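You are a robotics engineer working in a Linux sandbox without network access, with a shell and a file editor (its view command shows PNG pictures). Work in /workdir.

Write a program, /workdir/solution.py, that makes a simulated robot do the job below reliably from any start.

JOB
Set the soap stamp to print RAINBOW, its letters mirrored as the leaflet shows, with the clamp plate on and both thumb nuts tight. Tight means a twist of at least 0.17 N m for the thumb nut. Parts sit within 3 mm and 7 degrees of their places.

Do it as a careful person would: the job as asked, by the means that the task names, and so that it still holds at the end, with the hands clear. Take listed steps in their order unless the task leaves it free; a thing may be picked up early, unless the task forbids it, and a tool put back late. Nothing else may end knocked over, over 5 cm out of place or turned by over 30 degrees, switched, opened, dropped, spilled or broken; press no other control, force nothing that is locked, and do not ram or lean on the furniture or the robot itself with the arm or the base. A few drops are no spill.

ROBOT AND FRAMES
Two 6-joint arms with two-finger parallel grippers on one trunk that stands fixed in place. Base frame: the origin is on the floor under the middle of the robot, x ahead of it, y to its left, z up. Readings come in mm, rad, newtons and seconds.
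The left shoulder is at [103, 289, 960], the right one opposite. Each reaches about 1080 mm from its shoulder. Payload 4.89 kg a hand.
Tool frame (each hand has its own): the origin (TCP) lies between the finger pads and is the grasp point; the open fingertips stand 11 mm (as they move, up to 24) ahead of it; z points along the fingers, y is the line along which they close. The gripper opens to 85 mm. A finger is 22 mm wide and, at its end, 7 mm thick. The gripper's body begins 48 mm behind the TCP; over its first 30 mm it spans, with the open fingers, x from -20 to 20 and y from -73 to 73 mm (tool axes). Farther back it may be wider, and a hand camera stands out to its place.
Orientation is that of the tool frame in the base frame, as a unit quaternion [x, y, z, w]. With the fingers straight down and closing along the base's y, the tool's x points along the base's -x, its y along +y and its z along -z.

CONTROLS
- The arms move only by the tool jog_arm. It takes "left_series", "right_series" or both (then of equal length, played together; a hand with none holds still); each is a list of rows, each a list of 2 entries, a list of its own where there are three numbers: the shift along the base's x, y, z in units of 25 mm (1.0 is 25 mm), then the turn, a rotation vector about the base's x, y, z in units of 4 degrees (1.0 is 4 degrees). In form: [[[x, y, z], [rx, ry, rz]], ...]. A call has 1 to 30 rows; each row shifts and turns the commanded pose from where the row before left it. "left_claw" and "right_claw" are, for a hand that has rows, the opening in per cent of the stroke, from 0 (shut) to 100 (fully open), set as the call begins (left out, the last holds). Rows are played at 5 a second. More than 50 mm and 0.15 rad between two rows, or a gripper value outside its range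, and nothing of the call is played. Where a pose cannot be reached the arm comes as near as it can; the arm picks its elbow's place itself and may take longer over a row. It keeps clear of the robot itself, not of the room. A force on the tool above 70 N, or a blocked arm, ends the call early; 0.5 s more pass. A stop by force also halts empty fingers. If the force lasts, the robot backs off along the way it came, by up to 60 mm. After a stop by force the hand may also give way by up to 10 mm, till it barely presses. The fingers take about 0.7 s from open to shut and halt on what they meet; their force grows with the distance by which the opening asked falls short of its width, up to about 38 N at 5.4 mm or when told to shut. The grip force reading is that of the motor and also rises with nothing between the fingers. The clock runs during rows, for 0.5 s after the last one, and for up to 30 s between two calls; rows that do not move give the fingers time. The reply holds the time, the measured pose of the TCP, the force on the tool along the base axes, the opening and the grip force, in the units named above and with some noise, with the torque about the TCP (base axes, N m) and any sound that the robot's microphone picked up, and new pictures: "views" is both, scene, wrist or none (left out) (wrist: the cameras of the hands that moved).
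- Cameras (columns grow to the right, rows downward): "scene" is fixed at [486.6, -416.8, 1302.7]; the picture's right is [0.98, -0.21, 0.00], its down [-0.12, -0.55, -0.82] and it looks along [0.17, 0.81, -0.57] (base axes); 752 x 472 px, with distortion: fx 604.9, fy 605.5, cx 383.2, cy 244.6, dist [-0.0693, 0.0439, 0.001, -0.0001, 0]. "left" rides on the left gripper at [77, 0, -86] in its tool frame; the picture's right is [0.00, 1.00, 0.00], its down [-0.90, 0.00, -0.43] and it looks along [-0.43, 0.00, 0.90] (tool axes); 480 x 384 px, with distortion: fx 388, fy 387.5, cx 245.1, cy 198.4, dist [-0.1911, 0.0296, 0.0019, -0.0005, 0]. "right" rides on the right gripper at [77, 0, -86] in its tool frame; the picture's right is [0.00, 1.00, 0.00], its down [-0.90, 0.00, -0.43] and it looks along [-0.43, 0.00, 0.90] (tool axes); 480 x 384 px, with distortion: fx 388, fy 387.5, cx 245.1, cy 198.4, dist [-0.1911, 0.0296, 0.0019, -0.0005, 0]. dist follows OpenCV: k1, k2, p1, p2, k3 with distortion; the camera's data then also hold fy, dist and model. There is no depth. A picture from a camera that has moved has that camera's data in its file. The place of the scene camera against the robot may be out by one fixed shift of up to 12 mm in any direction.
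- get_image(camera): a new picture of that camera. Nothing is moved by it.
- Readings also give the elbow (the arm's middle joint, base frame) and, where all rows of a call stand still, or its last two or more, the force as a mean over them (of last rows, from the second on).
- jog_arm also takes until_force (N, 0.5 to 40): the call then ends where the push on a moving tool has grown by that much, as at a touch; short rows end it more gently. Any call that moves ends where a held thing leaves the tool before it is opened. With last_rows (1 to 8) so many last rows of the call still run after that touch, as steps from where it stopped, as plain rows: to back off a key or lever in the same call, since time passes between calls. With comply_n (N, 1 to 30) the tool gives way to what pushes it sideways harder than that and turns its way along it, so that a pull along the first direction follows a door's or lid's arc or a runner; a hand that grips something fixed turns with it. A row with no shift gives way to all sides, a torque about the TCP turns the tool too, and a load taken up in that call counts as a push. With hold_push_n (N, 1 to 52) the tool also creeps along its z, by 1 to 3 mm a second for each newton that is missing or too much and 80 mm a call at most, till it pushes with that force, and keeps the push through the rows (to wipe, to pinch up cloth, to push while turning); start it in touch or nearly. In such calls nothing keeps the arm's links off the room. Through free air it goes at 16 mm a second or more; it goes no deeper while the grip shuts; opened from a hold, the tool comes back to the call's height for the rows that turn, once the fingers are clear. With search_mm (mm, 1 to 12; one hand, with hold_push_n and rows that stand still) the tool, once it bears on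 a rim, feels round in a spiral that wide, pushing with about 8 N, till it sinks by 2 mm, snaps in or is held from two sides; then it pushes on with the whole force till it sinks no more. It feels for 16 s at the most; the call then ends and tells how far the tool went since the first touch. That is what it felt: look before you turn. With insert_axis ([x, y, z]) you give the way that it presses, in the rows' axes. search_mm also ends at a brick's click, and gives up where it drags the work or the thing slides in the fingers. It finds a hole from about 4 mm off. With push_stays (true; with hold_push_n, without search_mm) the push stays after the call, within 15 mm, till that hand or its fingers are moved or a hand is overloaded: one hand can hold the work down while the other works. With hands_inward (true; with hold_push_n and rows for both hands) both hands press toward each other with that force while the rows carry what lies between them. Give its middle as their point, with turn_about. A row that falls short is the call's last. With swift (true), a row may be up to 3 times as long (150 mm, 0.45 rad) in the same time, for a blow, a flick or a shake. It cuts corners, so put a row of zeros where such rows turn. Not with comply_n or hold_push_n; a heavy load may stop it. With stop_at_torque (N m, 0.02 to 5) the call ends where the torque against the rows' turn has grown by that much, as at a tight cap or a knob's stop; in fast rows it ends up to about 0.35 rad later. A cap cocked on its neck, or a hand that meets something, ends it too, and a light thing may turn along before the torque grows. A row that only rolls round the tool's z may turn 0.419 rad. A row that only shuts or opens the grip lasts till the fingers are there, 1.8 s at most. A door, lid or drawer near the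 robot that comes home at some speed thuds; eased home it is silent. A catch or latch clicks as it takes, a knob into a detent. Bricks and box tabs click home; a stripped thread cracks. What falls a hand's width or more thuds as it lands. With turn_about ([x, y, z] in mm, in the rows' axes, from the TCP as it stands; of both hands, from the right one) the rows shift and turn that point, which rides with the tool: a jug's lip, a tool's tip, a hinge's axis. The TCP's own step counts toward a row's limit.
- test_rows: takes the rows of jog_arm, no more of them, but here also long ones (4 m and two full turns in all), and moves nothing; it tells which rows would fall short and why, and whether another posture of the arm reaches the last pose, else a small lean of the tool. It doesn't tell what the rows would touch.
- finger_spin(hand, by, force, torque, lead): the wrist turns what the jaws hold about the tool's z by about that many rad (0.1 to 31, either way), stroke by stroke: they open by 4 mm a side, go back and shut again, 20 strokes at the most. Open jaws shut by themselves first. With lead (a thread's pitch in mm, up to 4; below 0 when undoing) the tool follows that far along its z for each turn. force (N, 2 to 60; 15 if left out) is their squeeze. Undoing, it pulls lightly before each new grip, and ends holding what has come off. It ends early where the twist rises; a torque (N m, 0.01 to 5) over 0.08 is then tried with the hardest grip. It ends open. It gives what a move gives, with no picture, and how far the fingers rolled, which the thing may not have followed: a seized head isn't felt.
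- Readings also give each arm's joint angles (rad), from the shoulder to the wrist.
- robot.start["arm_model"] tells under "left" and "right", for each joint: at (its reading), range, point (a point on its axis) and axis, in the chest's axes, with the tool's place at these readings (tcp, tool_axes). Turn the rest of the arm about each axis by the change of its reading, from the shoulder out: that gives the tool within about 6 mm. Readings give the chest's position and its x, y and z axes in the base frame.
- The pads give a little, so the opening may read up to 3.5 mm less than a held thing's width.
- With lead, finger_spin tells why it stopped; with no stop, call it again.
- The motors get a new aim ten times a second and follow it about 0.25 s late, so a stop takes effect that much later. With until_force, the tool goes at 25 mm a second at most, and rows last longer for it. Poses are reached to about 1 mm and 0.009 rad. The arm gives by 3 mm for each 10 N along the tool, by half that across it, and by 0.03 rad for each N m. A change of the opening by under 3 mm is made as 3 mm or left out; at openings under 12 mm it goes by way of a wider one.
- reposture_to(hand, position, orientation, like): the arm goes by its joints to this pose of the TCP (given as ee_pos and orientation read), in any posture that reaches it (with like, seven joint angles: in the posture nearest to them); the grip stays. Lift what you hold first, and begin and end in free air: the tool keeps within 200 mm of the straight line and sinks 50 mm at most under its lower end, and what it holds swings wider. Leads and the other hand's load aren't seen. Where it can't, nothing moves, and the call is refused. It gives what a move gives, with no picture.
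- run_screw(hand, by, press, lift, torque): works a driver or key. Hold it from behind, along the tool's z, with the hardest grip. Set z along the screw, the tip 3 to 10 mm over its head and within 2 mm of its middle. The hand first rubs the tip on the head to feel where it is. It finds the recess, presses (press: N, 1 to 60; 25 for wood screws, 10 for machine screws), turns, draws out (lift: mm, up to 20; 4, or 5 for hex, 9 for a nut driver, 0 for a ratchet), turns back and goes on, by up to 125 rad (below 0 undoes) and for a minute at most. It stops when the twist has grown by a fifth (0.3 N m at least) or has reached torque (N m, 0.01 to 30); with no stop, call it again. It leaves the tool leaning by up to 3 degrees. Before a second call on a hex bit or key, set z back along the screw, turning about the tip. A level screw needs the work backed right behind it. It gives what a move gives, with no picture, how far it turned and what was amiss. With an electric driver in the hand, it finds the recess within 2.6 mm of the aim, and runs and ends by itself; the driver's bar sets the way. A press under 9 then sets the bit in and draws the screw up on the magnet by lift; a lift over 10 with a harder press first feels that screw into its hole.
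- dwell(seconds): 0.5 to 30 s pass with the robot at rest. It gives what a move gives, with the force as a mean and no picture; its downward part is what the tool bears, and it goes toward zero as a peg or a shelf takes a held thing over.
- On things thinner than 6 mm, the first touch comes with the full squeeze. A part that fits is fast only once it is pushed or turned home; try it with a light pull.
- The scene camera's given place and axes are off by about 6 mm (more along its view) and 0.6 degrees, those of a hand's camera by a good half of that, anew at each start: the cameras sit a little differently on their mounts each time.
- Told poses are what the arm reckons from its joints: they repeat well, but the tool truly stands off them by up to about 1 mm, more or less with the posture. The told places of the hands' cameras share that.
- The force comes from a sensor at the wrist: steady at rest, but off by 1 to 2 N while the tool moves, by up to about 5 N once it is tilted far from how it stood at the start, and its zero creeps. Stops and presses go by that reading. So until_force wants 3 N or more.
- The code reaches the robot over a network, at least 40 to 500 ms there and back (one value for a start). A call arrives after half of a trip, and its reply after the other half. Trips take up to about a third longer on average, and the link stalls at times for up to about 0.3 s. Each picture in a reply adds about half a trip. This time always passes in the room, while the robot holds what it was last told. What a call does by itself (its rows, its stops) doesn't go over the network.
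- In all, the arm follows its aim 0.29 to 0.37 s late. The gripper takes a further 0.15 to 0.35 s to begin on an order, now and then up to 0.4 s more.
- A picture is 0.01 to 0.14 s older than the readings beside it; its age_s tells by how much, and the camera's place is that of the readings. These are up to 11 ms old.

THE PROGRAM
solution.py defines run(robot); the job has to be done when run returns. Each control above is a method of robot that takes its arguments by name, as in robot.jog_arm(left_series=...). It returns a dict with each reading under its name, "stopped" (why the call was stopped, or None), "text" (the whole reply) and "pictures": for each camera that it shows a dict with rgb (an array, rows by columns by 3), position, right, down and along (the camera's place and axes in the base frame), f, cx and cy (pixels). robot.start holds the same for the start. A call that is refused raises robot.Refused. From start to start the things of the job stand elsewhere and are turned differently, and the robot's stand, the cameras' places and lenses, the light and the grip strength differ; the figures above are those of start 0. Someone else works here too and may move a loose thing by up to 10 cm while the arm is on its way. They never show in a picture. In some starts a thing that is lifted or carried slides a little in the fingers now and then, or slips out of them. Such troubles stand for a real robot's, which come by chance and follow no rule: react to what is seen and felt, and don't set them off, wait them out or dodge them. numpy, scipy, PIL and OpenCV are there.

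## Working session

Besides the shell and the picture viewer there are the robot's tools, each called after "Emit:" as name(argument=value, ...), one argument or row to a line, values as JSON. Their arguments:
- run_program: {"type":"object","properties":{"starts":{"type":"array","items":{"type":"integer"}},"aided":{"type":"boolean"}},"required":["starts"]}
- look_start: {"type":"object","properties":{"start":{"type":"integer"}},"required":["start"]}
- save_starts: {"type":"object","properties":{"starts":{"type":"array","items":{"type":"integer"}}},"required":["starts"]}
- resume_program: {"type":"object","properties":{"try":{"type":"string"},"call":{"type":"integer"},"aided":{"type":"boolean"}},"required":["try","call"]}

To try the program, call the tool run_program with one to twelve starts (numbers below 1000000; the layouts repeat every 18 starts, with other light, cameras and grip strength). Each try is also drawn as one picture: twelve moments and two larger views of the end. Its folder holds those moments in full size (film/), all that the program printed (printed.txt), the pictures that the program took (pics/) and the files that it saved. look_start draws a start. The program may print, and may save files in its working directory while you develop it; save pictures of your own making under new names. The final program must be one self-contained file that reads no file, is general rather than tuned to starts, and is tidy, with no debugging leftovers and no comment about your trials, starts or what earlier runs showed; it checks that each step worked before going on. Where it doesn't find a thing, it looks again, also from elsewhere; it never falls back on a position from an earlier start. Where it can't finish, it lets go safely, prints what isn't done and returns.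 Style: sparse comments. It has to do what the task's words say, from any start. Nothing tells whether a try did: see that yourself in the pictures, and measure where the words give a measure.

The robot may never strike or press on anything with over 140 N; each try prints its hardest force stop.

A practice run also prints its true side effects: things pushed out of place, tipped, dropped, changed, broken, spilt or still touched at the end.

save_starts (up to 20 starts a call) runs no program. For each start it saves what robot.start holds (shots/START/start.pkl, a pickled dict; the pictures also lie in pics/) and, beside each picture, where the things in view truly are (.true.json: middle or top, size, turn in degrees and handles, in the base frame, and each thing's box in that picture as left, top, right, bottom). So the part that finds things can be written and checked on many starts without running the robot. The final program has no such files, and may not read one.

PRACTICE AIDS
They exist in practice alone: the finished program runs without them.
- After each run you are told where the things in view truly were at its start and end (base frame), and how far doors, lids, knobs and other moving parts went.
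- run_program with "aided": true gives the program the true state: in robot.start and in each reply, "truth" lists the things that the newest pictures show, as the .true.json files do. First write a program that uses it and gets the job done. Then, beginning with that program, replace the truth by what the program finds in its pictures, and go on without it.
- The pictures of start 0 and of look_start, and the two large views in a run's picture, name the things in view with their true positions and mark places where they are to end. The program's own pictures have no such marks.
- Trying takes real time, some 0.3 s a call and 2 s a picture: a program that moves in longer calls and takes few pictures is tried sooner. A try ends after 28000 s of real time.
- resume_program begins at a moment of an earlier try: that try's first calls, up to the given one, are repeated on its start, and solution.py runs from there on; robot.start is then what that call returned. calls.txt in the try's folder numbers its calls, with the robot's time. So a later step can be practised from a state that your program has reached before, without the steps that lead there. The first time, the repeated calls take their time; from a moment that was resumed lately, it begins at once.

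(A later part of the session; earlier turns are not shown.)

```bash
cd /workdir; cat src/e_arm.py src/f_planner.py src/g_scene.py
```

```text
# The arm

STILL = [[0.0, 0.0, 0.0], [0.0, 0.0, 0.0]]


def row(step, rotation=(0, 0, 0)):
    return [[float(s) / 25 for s in step], [float(r) / 4 for r in rotation]]


def attitude(heading, lean=(0, 0)):
    """The hand pointing down, turned to a heading and then leant by a rotation vector about x and y."""
    return turn(*lean) @ turn(z=heading) @ DOWN


class Arm:
    def __init__(self, robot):
        self.robot, self.reading = robot, robot.start
        self.came_from = self.pose
        model = robot.start["arm_model"]["left"]
        point = np.array(model["point"], float) + robot.start["chest position"]
        tcp = np.array(model["tcp"], float) + robot.start["chest position"]
        across, along = np.array(model["axis"][1]), np.array(model["tool_axes"][2])
        self.base = point[0]
        self.hand_length = (tcp - point[5]) @ along
        self.wrist_length = norm(tcp - self.hand_length * along - point[5])
        self.offset = (self.base - point[5]) @ across
        self.wrist_offset = (point[4] - point[5]) @ across
        self.reach = norm(np.cross(point[3] - point[1], across)) + norm(np.cross(point[4] - point[3], across))
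        self.roll_limit = np.degrees(model["range"][6][1]) - 6

    @property
    def pose(self):
        T = shift(*self.reading["left_ee_pos"])
        T[:3, :3] = Rotation.from_quat(self.reading["left_orientation"]).as_matrix()
        return T

    @property
    def opening(self):
        return float(self.reading["left_grip_width"])

    @property
    def force(self):
        return np.array(self.reading.get("left_mean force", self.reading["left_contact_force"]), float)

    def bearing(self, T):
        """The direction of the arm's plane."""
        x, y, _ = place(T) - self.hand_length * T[:3, 2] - self.base
        return np.arctan2(y, x) + np.arcsin(min(1, self.offset / np.hypot(x, y)))

    def wrist(self, T):
        """The middles of the wrist's joints, and the slack that is left to the arm's limits."""
        angle, along = self.bearing(T), T[:3, 2]
        across = np.array([-np.sin(angle), np.cos(angle), 0])
        link = np.cross(along, across)
        bend = norm(link)
        link /= max(bend, 1e-6)
        last = place(T) - self.hand_length * along
        middle = last - self.wrist_length * link
        first = middle + self.wrist_offset * across
        roll = np.degrees(np.arccos(np.clip(-T[:3, 0] @ link, -1, 1)))
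        stretch = norm(first - self.base)
        slack = min(self.reach - 12 - stretch, stretch - 230, self.roll_limit - roll, 100 * (bend - 0.45))
        return np.array([first, middle, last]), slack

    def split(self, T):
        """Heading and lean of a pose; the heading is counted so that the wrist never passes its stop."""
        axis = np.cross(-UP, T[:3, 2])
        lean = axis[:2] / max(norm(axis), 1e-9) * (180 - tilt(T))
        bearing = np.degrees(self.bearing(T))
        return bearing + wrap(yaw(inv(turn(*lean)) @ T @ DOWN) - bearing), lean

    def between(self, A, B, step=36.0, angle=7.5):
        """The poses of an even motion from A to B, without A."""
        (heading, lean), (heading_to, lean_to) = self.split(A), self.split(B)
        swing = np.hypot(heading_to - heading, norm(lean_to - lean))
        count = max(1, int(np.ceil(max(distance(A, B) / step, swing / angle))))
        return [shift(*(place(A) + t * (place(B) - place(A))))
                @ attitude(heading + t * (heading_to - heading), lean + t * (lean_to - lean))
                for t in np.arange(1, count + 1) / count]

    def jog(self, rows, opening=None, **options):
        if opening is not None:
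            options["left_claw"] = float(np.clip(opening / 85 * 100, 0, 100))
        return self.call("jog_arm", left_series=rows, **options)

    def call(self, control, **arguments):
        """Tells why the call was stopped, if it was."""
        try:
            self.came_from = self.pose
            self.reading = getattr(self.robot, control)(**arguments)
        except self.robot.Refused as refusal:
            raise Trouble(f"a move was refused: {refusal}")
        if "left the tool" in (self.reading["stopped"] or ""):
            raise Trouble("a part slipped out of the fingers")
        return self.reading["stopped"]

    def follow(self, poses, opening=None, picture=False):
        starts = [self.pose] + poses[:-1]
        rows = [row(place(B) - place(A), rotvec(B @ inv(A))) for A, B in zip(starts, poses)]
        rows += [STILL] * (2 if picture else 1)
        for first in range(0, len(rows), 30):
            views = "wrist" if picture and first + 30 >= len(rows) else "none"
            stopped = self.jog(rows[first:first + 30], opening if first == 0 else None, views=views)
            if stopped:
                raise Trouble(f"a move was stopped: {stopped}")

    def view(self):
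        if "left" not in (self.reading.get("pictures") or {}):
            self.reading = {**self.reading, "pictures": self.robot.get_image(camera="left")["pictures"]}
        return View(self.reading["pictures"]["left"], self.pose, self.opening)

    def feel(self, stops, force, step):
        """Moves through the poses in steps of that size till it touches something; tells whether it did."""
        poses = [self.pose]
        for T in stops:
            poses += self.between(poses[-1], T, step, 4)
        rows = [row(place(B) - place(A), rotvec(B @ inv(A))) for A, B in zip(poses, poses[1:])]
        return self.push(rows, force)

    def push(self, rows, force):
        for first in range(0, len(rows), 28):
            stopped = self.jog(rows[first:first + 28] + [STILL] * 2, until_force=force)
            if stopped and "as was asked" not in stopped:
                raise Trouble(f"a move was stopped: {stopped}")
            if stopped:
                return True
        return False

    def lower(self, depth, force=4.0, step=1.5):
        count = max(1, int(np.ceil(depth / step)))
        return self.push([row(-UP * round(depth) / count)] * count, force)

    def settle(self, goal, point, weights, tolerance, tilts=(-0.5, 0, 0.5)):
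        """Brings a point of the tool frame to where the goal has it.

        The arm aims in whole mm and half degrees, so small tilts make up the rest, and each correction
        ends with a short drop, which loads the joints as the way down will. weights: 2 x 2, on the level error.
        """
        target, unloaded = apply(goal, point), self.force
        if not close(self.pose, goal, 8, 4):
            self.feel([goal], 5, 3)
        for _ in range(5):
            now = self.pose
            error, twist = target - apply(now, point), rotvec(goal @ inv(now))
            there = norm(weights @ error[:2]) < tolerance and abs(error[2]) < 1
            if there and abs(twist[2]) < 0.4 and norm(twist) < 1.3 or norm(self.force - unloaded) > 4:
                return
            options = []
            for extra in product(tilts, tilts, [0]):
                rotation = np.round(2 * twist) / 2 + extra
                step = target - place(now) - apply(turn(*rotation), now[:3, :3] @ point)
                cost = norm(weights @ (step - np.round(step))[:2]) ** 2 + 0.05 * norm(rotation - twist) ** 2
                options.append((cost, np.round(step), rotation))
            _, step, rotation = min(options, key=lambda option: option[0])
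            if self.jog([row(step + 3 * UP, rotation), STILL, row(-3 * UP), STILL]):
                raise Trouble(f"a move was stopped: {self.reading['stopped']}")

    def set_opening(self, opening):
        self.jog([STILL], opening)
        if abs(self.opening - opening) > 2 and self.reading["left_gripper_force"] < 25:
            self.jog([STILL] * 3)

    def spin(self, sense, torques):
        """Screws a nut on (1) or off (-1). Returns the turn in rad after which the twist rose, or 0 if it didn't."""
        rolled = 0
        for torque in torques:
            stopped = self.call("finger_spin", hand="left", by=25 * sense, force=15, torque=torque, lead=sense)
            rolled += self.reading["fingers rolled"]
            dbg("  spin", stopped, rolled) #DBG
            if "torque asked" in (stopped or ""):
                return rolled
            if stopped and "slip" not in stopped:
                break
        return 0


# Planning

CAMERA = np.array([77.0, 0.0, -86.0])
LEANS = [(0.0, 0.0)] + [(size * np.cos(a), size * np.sin(a)) for size in (12, 24) for a in np.arange(8) * np.pi / 4]


@lru_cache(None)
def hand_corners(opening):
    return corners(hand_boxes(opening))


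class Planner:
    """Keeps the hand, its load and the wrist clear of the room and of the known things."""

    def __init__(self, arm, room, things):
        self.arm, self.room, self.things = arm, room, things

    def clearance(self, tool, opening, load=None, skip=()):
        """Room to spare at a pose, negative where it is too tight. load: points of a held thing in the tool frame."""
        wrist, slack = self.arm.wrist(tool)
        opening = int(round(opening))
        points = apply(tool, hand_corners(opening))
        gap = min(slack, self.room.gap(wrist) - 58, self.room.gap(points) - 0.5)
        if gap < -30:
            return gap
        if load is not None:
            points = np.vstack([points, apply(tool, load)])
            gap = min(gap, self.room.gap(points[-len(load):]) + 1)
        low, high = points.min(0) - 10, points.max(0) + 10
        back = inv(tool)
        for thing in self.things:
            hull = apply(thing.pose, thing.shape.hull)
            if thing in skip or (hull.min(0) > high).any() or (hull.max(0) < low).any():
                continue
            gap = min(gap, box_gap(apply(back, hull), hand_boxes(opening)).min() - 2,
                      box_gap(apply(inv(thing.pose), points), thing.shape.boxes).min() - 2)
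        return gap

    def free(self, tool, opening, load=None, skip=()):
        return self.clearance(tool, opening, load, skip) >= 0

    def spots(self, thing, count=10):
        """Roomy places on the table over which the hand can turn, the nearest first."""
        points = grid(shift(self.room.front + 190, self.room.left - 300, self.room.top), 160, 260, 10).reshape(-1, 3)
        points = points[self.room.holds(points, 45)]
        lack = np.maximum(0, thing.shape.radius + (50 if thing.stray else 25) - self.footprints([thing]).query(points[:, :2])[0])
        found = []
        for point in points[np.argsort(norm(points - thing.middle) + 6 * lack)]:
            if len(found) < count and all(norm(point - place(T)) > 25 for T in found) and all(
                    self.clearance(shift(*point + 100 * UP) @ attitude(heading), 40) > 8 for heading in (-90, 0, 90)):
                found.append(shift(*point))
        return found

    def footprints(self, skip):
        return cKDTree(np.vstack([apply(t.pose, t.shape.hull)[:, :2] for t in self.things if t not in skip]))

    def vacant(self, thing, pose, footprints, margin=12):
        hull = apply(pose, thing.shape.hull)
        return self.room.holds(hull, 10).all() and footprints.query(hull[:, :2])[0].min() > margin

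    def ways_out(self, thing):
        """Short level shifts that give a thing more room without running it into another, the best first."""
        footprints, hull = self.footprints([thing]), apply(thing.pose, thing.shape.hull)

        def space(way):
            return min(footprints.query((hull + way)[:, :2])[0].min(), self.room.inset(hull + way).min() / 2)

        options, now = [], space(0)
        for length, angle in product((20, 35, 50), range(0, 360, 15)):
            way = length * turn(z=angle)[:3, 0]
            spaces = [space(t * way) for t in np.linspace(0.2, 1, 5)]
            if min(spaces) > min(3, now - 1) and spaces[-1] > now + 3:
                options.append((spaces[-1] + np.mean(spaces), way))
        return [way for _, way in sorted(options, key=lambda option: -option[0])[:8]]

    def hub(self, heading=0.0):
        return shift(self.room.front + 90, self.room.left - 340, self.room.top + 150) @ attitude(heading)

    def route(self, goal, opening, load=None):
        """Poses that lead from where the hand is to the goal: straight, over a higher way, or by the table's middle."""
        start = self.arm.pose
        ways = [[]]
        for height in (100, 150):
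            ways.append([shift(z=max(0, self.room.top + height - T[2, 3])) @ T for T in (start, goal)])
        headings = [self.arm.split(T)[0] for T in (start, goal)]
        ways += [[ways[1][0], self.hub(headings[0]), self.hub(headings[1]), ways[1][1]],
                 [self.hub(headings[0]), self.hub(headings[1])]]
        least = min(0, self.clearance(start, opening, load) - 1)
        for way in ways:
            stops = [start] + way + [goal]
            legs = [(A, B) for A, B in zip(stops, stops[1:]) if abs(A - B).max() > 1e-6] or [(start, goal)]
            if all(self.clearance(T, opening, load) >= least for A, B in legs for T in self.arm.between(A, B, 10, 5)):
                return [T for A, B in legs for T in self.arm.between(A, B)]
        raise Trouble("no free way for the hand")

    def viewpoint(self, target, span, heading, slant=0):
        """A free pose near the wished attitude whose camera sees the target from that distance."""
        sight = CAMERA + span * np.array([-np.sin(np.radians(20)), 0, np.cos(np.radians(20))])
        options = sorted(product(range(-180, 180, 30), LEANS), key=lambda o: abs(o[0]) / 4 + norm(o[1]))
        for swing, lean in options:
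            T = shift(*target) @ attitude(heading + swing, lean) @ turn(y=-slant) @ shift(*-sight)
            if self.clearance(T, 85) > 5:
                return T
        raise Trouble("no free place to look from")


# What is known about the things

def title(name):
    return f"letter {name}" if name in WIDTH else name


def nearest_half_turn(pose, heading):
    """The pose of a thing that looks the same from both ends, taken the way round that is nearer to the heading."""
    return pose @ turn(z=180) if abs(wrap(yaw(pose) - heading)) > 90 else pose


def heading_between(A, B):
    """The turn about the upright that brings the attitude A nearest to B."""
    T = B @ inv(A)
    return np.degrees(np.arctan2(T[1, 0] - T[0, 1], T[0, 0] + T[1, 1]))


class Scene:
    def __init__(self):
        self.room = Room()
        self.things, self.mounted, self.sightings = [], [], []
        self.holder, self.last_seen, self.glimpses, self.homes = None, {}, [], {}

    @property
    def loose(self):
        """The blocks and nuts that stand on the table."""
        return [t for t in self.things if t.name not in ("holder", "plate", "rest") and t not in self.mounted and not t.stray]

    def candidate(self, name):
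        """The thing to take for that name. A fallen block can't be read, so it may be any letter."""
        free = [t for t in self.things if not t.misses and t not in self.mounted]
        options = [t for t in free if t.name == name] or [t for t in free if t.stray and {name, t.name} <= set(WIDTH)]
        return min(options, key=lambda t: (not t.stray, t.seen_from), default=None)

    def learn(self, views):
        """Measures the table, calibrates the camera and lists the things from a first round of views."""
        for _ in range(2):
            self.room.measure(views)
            self.things.clear()
            self.sightings.clear()
            for view in views:
                self.observe(view, [])
            self.recalibrate()
        for name in ("holder", "plate"):
            self.locate(name, views)
        for thing in self.loose:
            if thing.misses or thing.seen_in and not in_sight(thing.seen_in, thing, self.things):
                self.things.remove(thing)

    def recalibrate(self):
        if len(self.sightings) > 12:
            top = calibrate(self.sightings)
            for thing in self.things:
                thing.pose = shift(z=top - self.room.top) @ thing.pose
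            self.room.top = top

    def observe(self, view, held):
        """Brings the list of loose blocks and nuts up to date."""
        loose = self.loose
        fixed = [t for t in self.things if t not in loose and not t.misses] + held
        unseen = list(loose)
        for found in find_blocks(view, self.room, fixed) + find_nuts(view, self.room, fixed):
            if any(t.stray and norm(t.middle - found.middle) < 14 or t.contains(found.middle) for t in fixed):
                continue
            thing = min((t for t in unseen if (t.name == "nut") == (found.name == "nut")),
                        key=lambda t: distance(t.pose, found.pose), default=None)
            if thing is None or distance(thing.pose, found.pose) > 14:
                thing = found
                self.things.append(thing)
            else:
                unseen.remove(thing)
            if found.seen_from < thing.seen_from + 40 or distance(thing.pose, found.pose) > 4:
                if found.name in SAME_BOTH_WAYS:
                    found.pose = nearest_half_turn(found.pose, yaw(thing.pose))
                thing.name, thing.pose, thing.seen_from = found.name, found.pose, found.seen_from
            thing.misses, thing.seen_in = 0, view
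            self.sightings.append((thing.number, view.told, apply(inv(view.pose), found.middle),
                                   found.middle[2] - self.room.top))
        for thing in unseen:
            if in_sight(view, thing, self.things + held, 15):
                thing.misses += 1
                if thing.misses > 1:
                    self.forget(thing)

    def forget(self, thing):
        self.things.remove(thing)
        self.last_seen[thing.name] = thing.middle

    def locate(self, name, views):
        """Looks for the holder or the plate anywhere in the views."""
        score, pose = find_bar(name, views, self.room, 12 if name == "holder" else 16)
        options = []
        for height in (0,) if name == "holder" else (REST_HEIGHT, 0):
            bar = Thing(name, shift(z=height) @ pose)
            options.append((best_fit(bar, views, [], around(bar.pose), reaches=(8, 6, 4, 2.5, 2, 1.5)), height, bar.pose))
        share, height, pose = max(options, key=lambda option: option[0])
        dbg("locate", name, round(score, 2), round(share, 2), height, place(pose), round(yaw(pose), 1)) #DBG
        if score < 0.4 or share < 0.5:
            return
        self.admit(Thing(name, pose @ turn(z=180 * (yaw(pose) > 0))))
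        if height:
            self.things.append(Thing("rest", shift(z=-height) @ pose))

    def admit(self, thing):
        """Lists a thing that has been found, in place of what was wrongly thought to be there."""
        for other in [t for t in self.things if t not in self.mounted and t.name not in ("holder", "rest")]:
            if other.name == thing.name == "plate" or (
                    other in self.loose and thing.shape.radius < 50 and norm(other.middle - thing.middle) < 12 + 18 * other.misses):
                self.forget(other)
        if thing.name == "holder":
            self.holder = self.holder or thing
            self.put(self.holder, nearest_half_turn(thing.pose, yaw(self.holder.pose)))
        else:
            self.put(thing, thing.pose)

    def hunt(self, name, views):
        """Looks in several views of one place for a thing that may lie any way up, and for what it has knocked over."""
        for fixture in [t for t in self.things if t.name in ("holder", "rest") and not t.misses]:
            trial = Thing(fixture.name, fixture.pose)
            others = [t for t in self.things if t is not fixture]
            share = best_fit(trial, views, others, around(trial.pose), reaches=(8, 5, 3, 2, 1.5))
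            if share > 0.5 and sum(support(view, trial, others)[1] for view in views) > 2 * len(fixture.shape.points):
                self.put(fixture, trial.pose)
        standing = self.loose
        found = self.stray(name, views)
        if found and (found.stray or name in ("holder", "plate")):
            self.admit(found)
        for view in views:
            self.observe(view, [])
        knocked = [t.name for t in standing if t not in self.things]
        for other in knocked + [name] * (bool(knocked) and not found):
            self.admit_unread(self.stray(other, views))
        self.admit_unread(found)

    def admit_unread(self, thing):
        if thing and all(t.misses or norm(t.middle - thing.middle) > 8 for t in self.things):
            thing.stray = True
            self.admit(thing)

    def stray(self, name, views):
        """A thing of that shape that the views show and that is not known yet, if there is one."""
        others = [t for t in self.things if not t.misses]
        options = find_strays(name, views, self.room, others)
        scores, thing = max(options, key=lambda option: np.mean(option[0]))
        dbg("  stray", name, np.round(scores, 2), thing.middle, thing.pose[2, :3], [round(float(np.mean(o[0])), 2) for o in options]) #DBG
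        # A nut on a stud shares many of its edges with the stamp.
        on_stud = name == "nut" and self.holder and norm(abs(place(inv(self.holder.pose) @ thing.pose)[:2]) - (STUD, 0)) < 4
        if np.mean(scores) < (0.36 if on_stud else 0.5):
            scores, thing = max(options, key=lambda option: max(option[0]))
            self.glimpses += [thing.middle] * int(max(scores) > 0.55)
            return None
        thing.stray = True
        tops = [self.room.top] + [self.room.top + REST_HEIGHT] * (name == "plate")
        centre = shift(*thing.shape.centre)
        for top, (k, stance) in product(tops, enumerate(stances(name))):
            level = shift(*thing.middle[:2], top) @ turn(z=heading_between(stance, thing.pose)) @ stance
            if close(level @ centre, thing.pose @ centre, 2.2, 7):
                thing.pose, thing.stray = level, k > 0
                fit(thing, views, others, (1, 1, 0.001, 0.001, 0.001, 3), reaches=(2.5, 2, 1.5))
                break
        return thing

    def put(self, thing, pose):
        """Notes where a thing is; what is mounted goes with the holder."""
        if thing is self.holder:
            for part in self.mounted:
                part.pose = pose @ inv(thing.pose) @ part.pose
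        thing.pose, thing.misses = pose, 0
        if thing not in self.things:
            self.things.append(thing)

    def refit(self, thing, view, held=(), wide=False):
        """Measures a thing again near its known place."""
        trial, others = Thing(thing.name, thing.pose), [t for t in self.things if t is not thing] + list(held)
        spread = (1, 1, 0.001, 0.001, 0.001, 150 / thing.shape.radius)
        offsets = product((0, -3, 3, -6, 6, -9, 9), (0, -3, 3)) if wide else [(0, 0)]
        share = best_fit(trial, [view], others, [thing.pose @ shift(x, y) for x, y in offsets], spread=spread)
        if thing.name in ("holder", "plate"):
            fit(trial, [view], others, spread, reaches=(4, 4), softness=0.8)
        dbg("  refit", thing.name, share, support(view, trial, others)[1], glyph_match(view, trial), place(inv(thing.pose) @ trial.pose)[:2], yaw(inv(thing.pose) @ trial.pose)) #DBG
        if share < 0.38 or thing.name in WIDTH and not thing.stray and glyph_match(view, trial) < 0.35:
            thing.misses = 1
            raise Trouble(f"the {title(thing.name)} is not where it was")
        self.put(thing, trial.pose)

    def shows(self, part, view, least=0.5):
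        """Whether a mounted part shows at its place. least: the score that a letter needs."""
        if part.name not in WIDTH:
            trial = Thing(part.name, part.pose)
            others = [t for t in self.things if t is not part]
            share = best_fit(trial, [view], others, [part.pose], spread=(0.5, 0.5, 1, 0.001, 0.001, 0.3))
            dbg("  shows", part.name, share, support(view, trial, others)[1], place(inv(part.pose) @ trial.pose)) #DBG
            return share > 0.4 and distance(trial.pose, part.pose) < 2.5
        for score, name, pose in read_glyph(view, part.pose @ shift(z=GLYPH_HEIGHT)):
            twist = wrap(yaw(inv(part.pose) @ pose), 180 if name in "NI" else 1 if name == "O" else 360)
            if name == part.name and score > least and abs(twist) <= 10:
                dbg("  shows", name, score, twist, place(inv(part.pose) @ pose)[:2]) #DBG
                return True
        return False
```

```bash
cd /workdir; cat src/h_grasps.py; sed -n 1,270p src/i_job.py
```

```text
# Grasps

HOVER = shift(z=-60)
LIFT = shift(z=56)


class Grasp:
    """The pads close on a width along the y axis of a frame that is fixed in the thing.

    The tool leans about that axis and is canted off it. The frame's origin lies side mm from the pads' middle
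    and depth mm from their end. tool is the tool's pose in the thing's frame. A rough grasp has no sure width.
    """

    rough = False

    def __init__(self, frame, width, lean=0, side=0, depth=8, spare=12, cant=(0, 0)):
        self.frame, self.width, self.opening = frame, width, round(width + spare)
        self.tool = frame @ turn(x=cant[0]) @ turn(y=lean) @ turn(z=cant[1]) @ DOWN @ shift(side, 0, depth - fingertip(width))

    def squared(self, grip):
        """The pads draw the thing to their middle and turn it till its faces lie flat on them."""
        frame = grip @ self.frame
        twist = np.degrees(np.cross(frame[:3, 1], (0, 1, 0)))
        return nudge(shift(*place(frame)), np.r_[0, -frame[1, 3], 0, twist]) @ grip

    def closed(self):
        """This grasp as it is once the fingers have shut."""
        grasp = copy(self)
        grasp.tool = inv(self.squared(inv(self.tool)))
        return grasp

    def lowest(self, pose):
        return apply(pose @ self.tool, corners(finger_boxes(self.width)[:2]))[:, 2].min()

    def fits(self, shape):
        """Whether the fingers pass the thing and meet nothing of it but the faces meant."""
        return all(box_gap(apply(inv(tool), shape.points), finger_boxes(opening)).min() > 1.5
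                   for tool, opening in ((self.tool, self.opening), (self.closed().tool, self.width + 4)))


def slope(tool):
    return 180 - tilt(tool)


def fitting_grasps(name, pose):
    """The grasps with which a thing can go straight to its place, best first."""
    if name in WIDTH:
        # The fingers keep off the side that faces the letters set before.
        return [Grasp(shift(max(0, 12.5 - WIDTH[name] / 2), 0, 22) @ turn(z=heading), 18) for heading in (0, 180)]
    if name == "nut":
        return [Grasp(shift(z=12) @ turn(z=heading - yaw(pose)), 25) for heading in range(0, 360, 30)]
    options = product((0, 20, -20, 40, -40), (0, 180), (0, 10, -10, 20, -20, 30, -30))
    width, margin = (40, 1.5) if name == "plate" else (48, 3)
    grasps = []
    for x, heading, lean in sorted(options, key=lambda o: abs(o[0]) + abs(o[2])):
        grasp = Grasp(shift(x, 0, 8) @ turn(z=heading), width, lean, lean / 6)
        grasp.tool = shift(z=max(0, margin - grasp.lowest(np.eye(4)))) @ grasp.tool
        grasps.append(grasp)
    return grasps


def faces(name):
    """Pairs of faces that the pads can take: a frame between them, their distance, and how poor a hold they give."""
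    if name in WIDTH:
        return [(shift(z=22), 18, 0), (shift(z=22) @ turn(z=90), WIDTH[name], 0), (shift(z=18) @ turn(x=90), 36, 30)]
    if name == "nut":
        return [(shift(z=9.5) @ turn(z=a), 25, 0) for a in range(0, 180, 30)] + [(shift(z=7) @ turn(x=90), 14, 30)]
    if name == "holder":
        return [(shift(x, 0, 10), 48, abs(x)) for x in range(-40, 41, 20)]
    return ([(shift(x, 0, 4), 40, abs(x) / 2) for x in range(-90, 91, 15)]
            + [(shift(x, y, 4), 10, 25 + abs(x) / 2) for x in range(-40, 41, 20) for y in (-14.7, 14.7)])


def moving_grasps(name, pose, stance):
    """Grasps that take a thing from a pose to a stance on the table: groups of near variants, the best first."""
    groups = []
    for (frame, width, cost), heading, share, twist in product(faces(name), (0, 180), (0, 0.5, 1), (0, 22, -22)):
        frame = frame @ turn(z=heading)
        roll = -share * wrap(np.degrees(np.arctan2((pose @ frame)[2, 1], (pose @ frame)[2, 2])), 180)
        if (abs((stance @ frame)[2, 1]) > 0.15 or np.hypot(roll, twist) > 32 or (share and abs(roll) < 5)
                or (twist and name not in WIDTH)):
            continue
        for lean in range(-180, 180, 9):
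            steepest = max(slope(pose @ Grasp(frame, width, lean, cant=(roll, twist)).tool),
                           slope(stance @ Grasp(frame, width, lean).tool))
            if steepest < 57:
                groups.append((steepest + cost + 1.5 * abs(roll) + 3 * abs(twist), frame, width, lean, (roll, twist)))
    groups.sort(key=lambda group: group[0])
    # A flat thing that is turned over has to be let go a little above the table.
    for least, (_, frame, width, lean, cant) in product((1.3, -5) if name == "nut" else (1.3,), groups):
        variants = (Grasp(frame, width, lean, side, depth, spare, cant)
                    for spare, depth, side in product((12, 7), (8, 5, 2.5), (0, 5, -5, 9, -9)))
        yield (g for g in variants if g.closed().lowest(stance) > least and g.fits(SHAPES[name]))


def pinches(thing):
    """Rough grasps across a thing from all sides, those with the least lean first."""
    hull = apply(thing.pose, thing.shape.hull)
    for lean, spare, heading in product((0, 20, 35, 45, 55), (10, 5), range(0, 360, 10)):
        frame = shift(*thing.middle) @ turn(z=heading)
        width = round(2 * abs((hull - thing.middle) @ frame[:3, 1]).max())
        if width + spare < 80:
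            grasp = Grasp(inv(thing.pose) @ frame, width, lean, 0, 4, spare)
            raised = shift(z=max(0, hull[:, 2].min() + 1.5 - grasp.lowest(thing.pose)))
            grasp.tool, grasp.rough = inv(thing.pose) @ raised @ thing.pose @ grasp.tool, True
            yield grasp


def presses(thing):
    """Poses of the shut hand with its fingertips on an upper face of the thing, those with the least lean first."""
    axis = np.argmax(abs(thing.pose[2, :3]))
    tops = thing.shape.boxes.mean(1)
    tops[:, axis] = thing.shape.boxes[:, int(thing.pose[2, axis] > 0), axis]
    for lean, point, heading in product((0, 25, 45), apply(thing.pose, tops[:1 if thing.name in WIDTH else 4]), range(0, 360, 30)):
        yield shift(*point) @ turn(z=heading) @ turn(y=lean) @ DOWN @ shift(9 * (lean > 0), 0, -fingertip(0))


# The job

PARKED = np.array([380.0, -380.0, 1080.0])
STEPS = [f"letter {name}" for name in ROW] + ["clamp plate", "first thumb nut", "second thumb nut"]
SWEEP = [(90, 130, 40), (90, 300, 0), (90, 470, -40), (270, 470, -40), (270, 300, 0), (270, 130, 40)]


class Job:
    def __init__(self, robot):
        self.arm, self.scene = Arm(robot), Scene()
        self.room = self.scene.room
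        self.planner = Planner(self.arm, self.room, self.scene.things)
        self.held = self.grasp = self.grip = self.first_grip = None
        self.barred = []

    @property
    def row_end(self):
        return sum(WIDTH.get(t.name, 0) for t in self.scene.mounted) - POCKET_END

    # Moving and looking

    def load(self):
        """The held thing, in a list, at its present pose."""
        if self.held is None:
            return []
        self.held.pose = self.arm.pose @ self.grip
        return [self.held]

    def go(self, tool, opening=None, picture=False):
        load = apply(self.grip, self.held.shape.hull) if self.held else None
        poses = self.planner.route(tool, self.arm.opening if opening is None else opening, load)
        self.arm.follow(poses, opening, picture)
        self.check_grip()
        if not close(self.arm.pose, tool, 8, 5):
            self.barred.append(tool @ inv(HOVER))
            raise Trouble("the arm fell short of a pose")

    def rise(self, height):
        self.arm.follow(self.arm.between(self.arm.pose, shift(z=height) @ self.arm.pose, 15))
        self.check_grip()

    def picture(self, tool, opening=None):
        self.go(tool, opening, picture=True)
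        return self.arm.view()

    def look(self, tool, opening=None):
        view = self.picture(tool, opening)
        self.scene.observe(view, self.load())
        return view

    def look_at(self, target, span, heading):
        return self.look(self.planner.viewpoint(target, span, heading), 85)

    def sweep(self):
        return [((self.room.front + x, self.room.left - y, self.room.top), heading) for x, y, heading in SWEEP]

    def survey(self):
        """Moves the right arm out of the way and looks over the whole table."""
        try:
            self.room.glance(self.arm.view())
        except Trouble:
            self.arm.follow(self.arm.between(self.arm.pose, shift(40, 0, 20) @ self.arm.pose))
            raise
        self.arm.call("jog_arm", right_series=[row((PARKED - self.arm.reading["right_ee_pos"]) / 16)] * 16)
        self.scene.learn([self.picture(self.planner.viewpoint(target, 310, heading), 85) for target, heading in self.sweep()])
        dbg("room", {k: round(float(v), 2) for k, v in self.room.__dict__.items()}, calibrate.dbg) #DBG
        dbg([(t.name, *place(t.pose)[:2].round().astype(int).tolist(), round(yaw(t.pose))) for t in self.scene.things]) #DBG

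    def search(self, name, spot, span=260):
        target = np.r_[spot[:2], self.room.top + 10]
        self.scene.hunt(name, [self.picture(self.planner.viewpoint(target, span, heading, 10), 85) for heading in (-110, 0, 110)])

    def find(self, name):
        """The thing of that name. If it isn't known, it is looked for, first where it was and then all over."""
        scene = self.scene
        for thing in [t for t in scene.things if t.stray and t.misses]:
            scene.forget(thing)
            self.search(thing.name, thing.middle)
        doubted = [t.middle for t in scene.things if t.name == name and t.misses]
        last = doubted[-1] if doubted else scene.last_seen.get(name, place(self.planner.hub()))
        spots = [last] + sorted((spot for spot, _ in self.sweep()), key=lambda spot: norm(spot - last))
        tried = []
        while not scene.candidate(name):
            glimpses = [spot for spot in scene.glimpses if all(norm((spot - other)[:2]) > 30 for other in tried)]
            if not glimpses + spots:
                raise GiveUp(f"the {title(name)} was not found")
            tried.append(glimpses[-1] if glimpses else spots.pop(0))
            self.search(name, tried[-1], 240 if glimpses else 290)
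        scene.glimpses.clear()
        return scene.candidate(name)

    # Taking and setting down

    def check_grip(self):
        if self.held and abs(self.arm.opening - self.grasp.width) > 3.5:
            raise Trouble(f"the {title(self.held.name)} slipped")

    def reachable(self, thing, pose, grasp, margin=0):
        tool = pose @ grasp.tool
        return not any(close(tool, T, 8, 20) for T in self.barred) and all(
            self.planner.clearance(T, grasp.opening, skip=[thing]) >= margin
            for T in (tool, tool @ HOVER, LIFT @ tool, tool @ shift(z=-15), tool @ shift(z=-30)))

    def direct_grasp(self, thing, pose, goal):
        """A grasp that is free at the pose and at the goal, with the least turning of the hand."""
        heading = self.arm.split(self.arm.pose)[0]
        options = fitting_grasps(thing.name, pose)
        if thing.name not in ("holder", "plate"):
            options.sort(key=lambda g: abs(self.arm.split(pose @ g.tool)[0] - heading))
        skip = [thing] + ([self.scene.holder] + self.scene.mounted if goal[2, 3] > self.room.top + 5 else [])
        for grasp in options:
            there = self.goal_for(thing, goal, grasp) @ grasp.tool
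            if self.reachable(thing, pose, grasp) and all(
                    self.planner.free(T, grasp.opening, skip=skip) for T in (there, LIFT @ there)):
                return grasp
        return None

    def goal_for(self, thing, goal, grasp):
        if thing.name == "nut":
            return shift(*place(goal)) @ turn(z=-yaw(grasp.tool @ DOWN))
        return goal

    def moves(self, thing, pose, stance, spots):
        """Ways to take the thing from a pose and to put it down in a stance: the grasp and the new pose."""
        footprints = self.planner.footprints([thing])
        grasps = (next((g for g in group if self.reachable(thing, pose, g)), None)
                  for group in moving_grasps(thing.name, pose, stance))
        for grasp in islice(filter(None, grasps), 16):
            closed, heading = grasp.closed(), heading_between(stance, pose)
            raised = shift(z=max(0, 1.3 - closed.lowest(stance)))
            for spot, swing in product(spots, (0, 30, -30, 60, -60, 90, -90, 135, -135, 180)):
                new = spot @ turn(z=heading + swing) @ stance
                if self.planner.vacant(thing, new, footprints) and self.reachable(thing, raised @ new, closed):
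                    yield grasp, new

    def regrasp(self, thing, pose, good, spots, extra):
        """The first of 1 + extra moves that end with the thing upright in a good pose."""
        for stance in stances(thing.name)[:None if extra else 1]:
            for grasp, new in islice(self.moves(thing, pose, stance, spots), 10 if extra else 100):
                if self.regrasp(thing, new, good, spots, extra - 1) if extra else good(new):
                    return grasp, new
        return None

    def plan(self, thing, goal):
        """A grasp, and where to put the thing down first if it can't go straight to the goal."""
        for swing in () if thing.stray else (0, 180) if thing.name in ("O", "N", "I", "plate") else (0,):
            grasp = self.direct_grasp(thing, thing.pose @ turn(z=swing), goal)
            if grasp:
                thing.pose = thing.pose @ turn(z=swing)
                return grasp, None
        spots = self.planner.spots(thing)
        for extra in range(3):
            move = self.regrasp(thing, thing.pose, lambda pose: self.direct_grasp(thing, pose, goal), spots, extra)
            if move:
                return move
        if not self.lift_out(thing, spots):
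            self.slide_out(thing)
        thing.misses = 1
        raise Trouble(f"the {title(thing.name)} lay out of reach of a good grasp")

    def lift_out(self, thing, spots):
        """Pinches a thing any way round and puts it down, as it lies, where there is more room. Tells whether it could."""
        footprints = self.planner.footprints([thing])
        height = apply(thing.pose, thing.shape.hull)[:, 2].min()
        for grasp in islice((g for g in pinches(thing) if self.reachable(thing, thing.pose, g)), 20):
            for spot in spots:
                new = spot @ shift(*-thing.middle[:2], -height) @ thing.pose
                if distance(new, thing.pose) > 30 and self.planner.vacant(thing, new, footprints) and self.reachable(thing, new, grasp):
                    self.scene.refit(thing, self.look(thing.pose @ grasp.tool @ HOVER, grasp.opening))
                    thing.stray = True
                    self.take(thing, grasp)
                    self.set_down(new)
                    return True
        return False

    def slide_out(self, thing):
        """Presses lightly on a thing with the shut fingertips and slides it to where it has more room."""
        for way, tool in product(self.planner.ways_out(thing), presses(thing)):
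            drop = max(0, apply(thing.pose, thing.shape.hull)[:, 2].max() - self.room.top - 14) * UP / 2
            path = [LIFT, np.eye(4), shift(*way / 2), shift(*way - drop), shift(*way) @ LIFT]
            if all(self.planner.free(T @ tool, 0, skip=[thing]) for T in path):
                dbg("slide", thing.name, way, place(tool), self.arm.split(tool)) #DBG
                self.go(LIFT @ tool, 0)
                if self.arm.feel([shift(z=-12) @ tool], 4, 3):
                    self.arm.jog([STILL] * 3 + [row(way / 16)] * 16, hold_push_n=5, insert_axis=[0, 0, -1])
                    thing.pose, thing.stray = shift(*way) @ thing.pose, True
                return self.rise(LIFT[2, 3])

    def fetch(self, name, goal):
        """Takes up the thing in a grasp that suits its goal, setting it down on the way if need be."""
        for _ in range(10):
            thing = self.find(name)
            grasp, spot = self.plan(thing, goal)
            planned = copy(thing)
            view = self.look(thing.pose @ grasp.tool @ HOVER, grasp.opening)
            if thing.misses or thing.name != planned.name:
                continue
            if thing.seen_in is not view:
                self.scene.refit(thing, view)
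            if close(planned.pose, thing.pose, 10, 15) and self.reachable(thing, thing.pose, grasp, -1.5):
                self.take(thing, grasp)
                if spot is None:
                    return
                self.set_down(spot)
        raise Trouble(f"no good grasp of the {title(name)}")

    def take(self, thing, grasp):
        tool = thing.pose @ grasp.tool
        dbg("take", thing.name, thing.middle, round(yaw(thing.pose)), round(tilt(thing.pose)), "heading, lean", self.arm.split(tool), grasp.width, grasp.opening, "t", self.arm.reading["time_s"]) #DBG
        touched = self.arm.feel([tool @ shift(z=-45), tool], 7, 5)
        if not touched:
            self.arm.set_opening(0)
        if grasp.rough and self.arm.opening > 4:
            grasp.width = self.arm.opening
        if abs(self.arm.opening - grasp.width) > 3.5 or touched:
            if self.arm.opening > 4:
                self.barred.append(tool)
            self.arm.set_opening(grasp.opening)
            thing.misses = 1
            raise Trouble(f"the fingers missed the {title(thing.name)}")
        self.scene.things.remove(thing)
        self.held, self.grasp = thing, grasp
        self.grip = grasp.squared(inv(self.arm.pose) @ thing.pose)
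        before = self.grip #DBG
        self.load()
        level = turn(z=yaw(self.arm.pose @ turn(z=-90)) + 90)
        fit(thing, [self.arm.view()], self.scene.things, (1.5,) + (0.001,) * 5, level, (3, 2, 1.5))
        self.grip = self.first_grip = inv(self.arm.pose) @ thing.pose
        dbg("  first", place(self.grip) - place(before), support(self.arm.view(), thing, self.scene.things)) #DBG
        self.rise(LIFT[2, 3])

    def measure_grip(self, view):
        self.held.pose = self.arm.pose @ self.first_grip
        share = fit_held(self.held, view, self.scene.things)
        grip = inv(self.arm.pose) @ self.held.pose
        dbg("  grip", self.held.name, share, support(view, self.held, self.scene.things)[1], glyph_match(view, self.held), place(grip) - place(self.first_grip), rotvec(grip @ inv(self.first_grip))[1]) #DBG
        if share > 0.38:
            self.grip = grip

    def release(self):
        thing = self.load()[0]
        self.arm.set_opening(self.grasp.opening - 2)
        self.held = None
        self.scene.put(thing, thing.pose)
        return thing

    def set_down(self, pose):
        self.measure_grip(self.look(LIFT @ pose @ inv(self.grip)))
        if not self.planner.vacant(self.held, pose, self.planner.footprints(self.scene.mounted), 4):
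            raise Trouble(f"the place for the {title(self.held.name)} is taken")
        tool = pose @ inv(self.grip)
        touched = self.arm.feel([shift(z=45) @ tool, shift(z=5) @ tool], 6, 5) or self.arm.lower(12)
        self.measure_grip(self.arm.view())
        error = self.load()[0].middle - apply(pose, self.held.shape.centre)
        dbg("  down", touched, error, round(tilt(pose)), self.arm.split(tool)) #DBG
        if not touched or error[2] > 15:
            raise Trouble(f"the {title(self.held.name)} did not come to rest on the table")
        thing = self.release()
        self.scene.put(thing, shift(*error[:2]) @ pose)
        thing.number = next(NUMBERS)
        if thing.stray or abs(error[2]) > 4:
            thing.stray, thing.misses = True, 1
        self.arm.follow(self.arm.between(self.arm.pose, self.arm.pose @ HOVER, 15))

    # The holder

    def workable(self, pose, margin=0):
        """Whether the hand can stand upright over the whole of a holder at that pose, and turn over the studs."""
```

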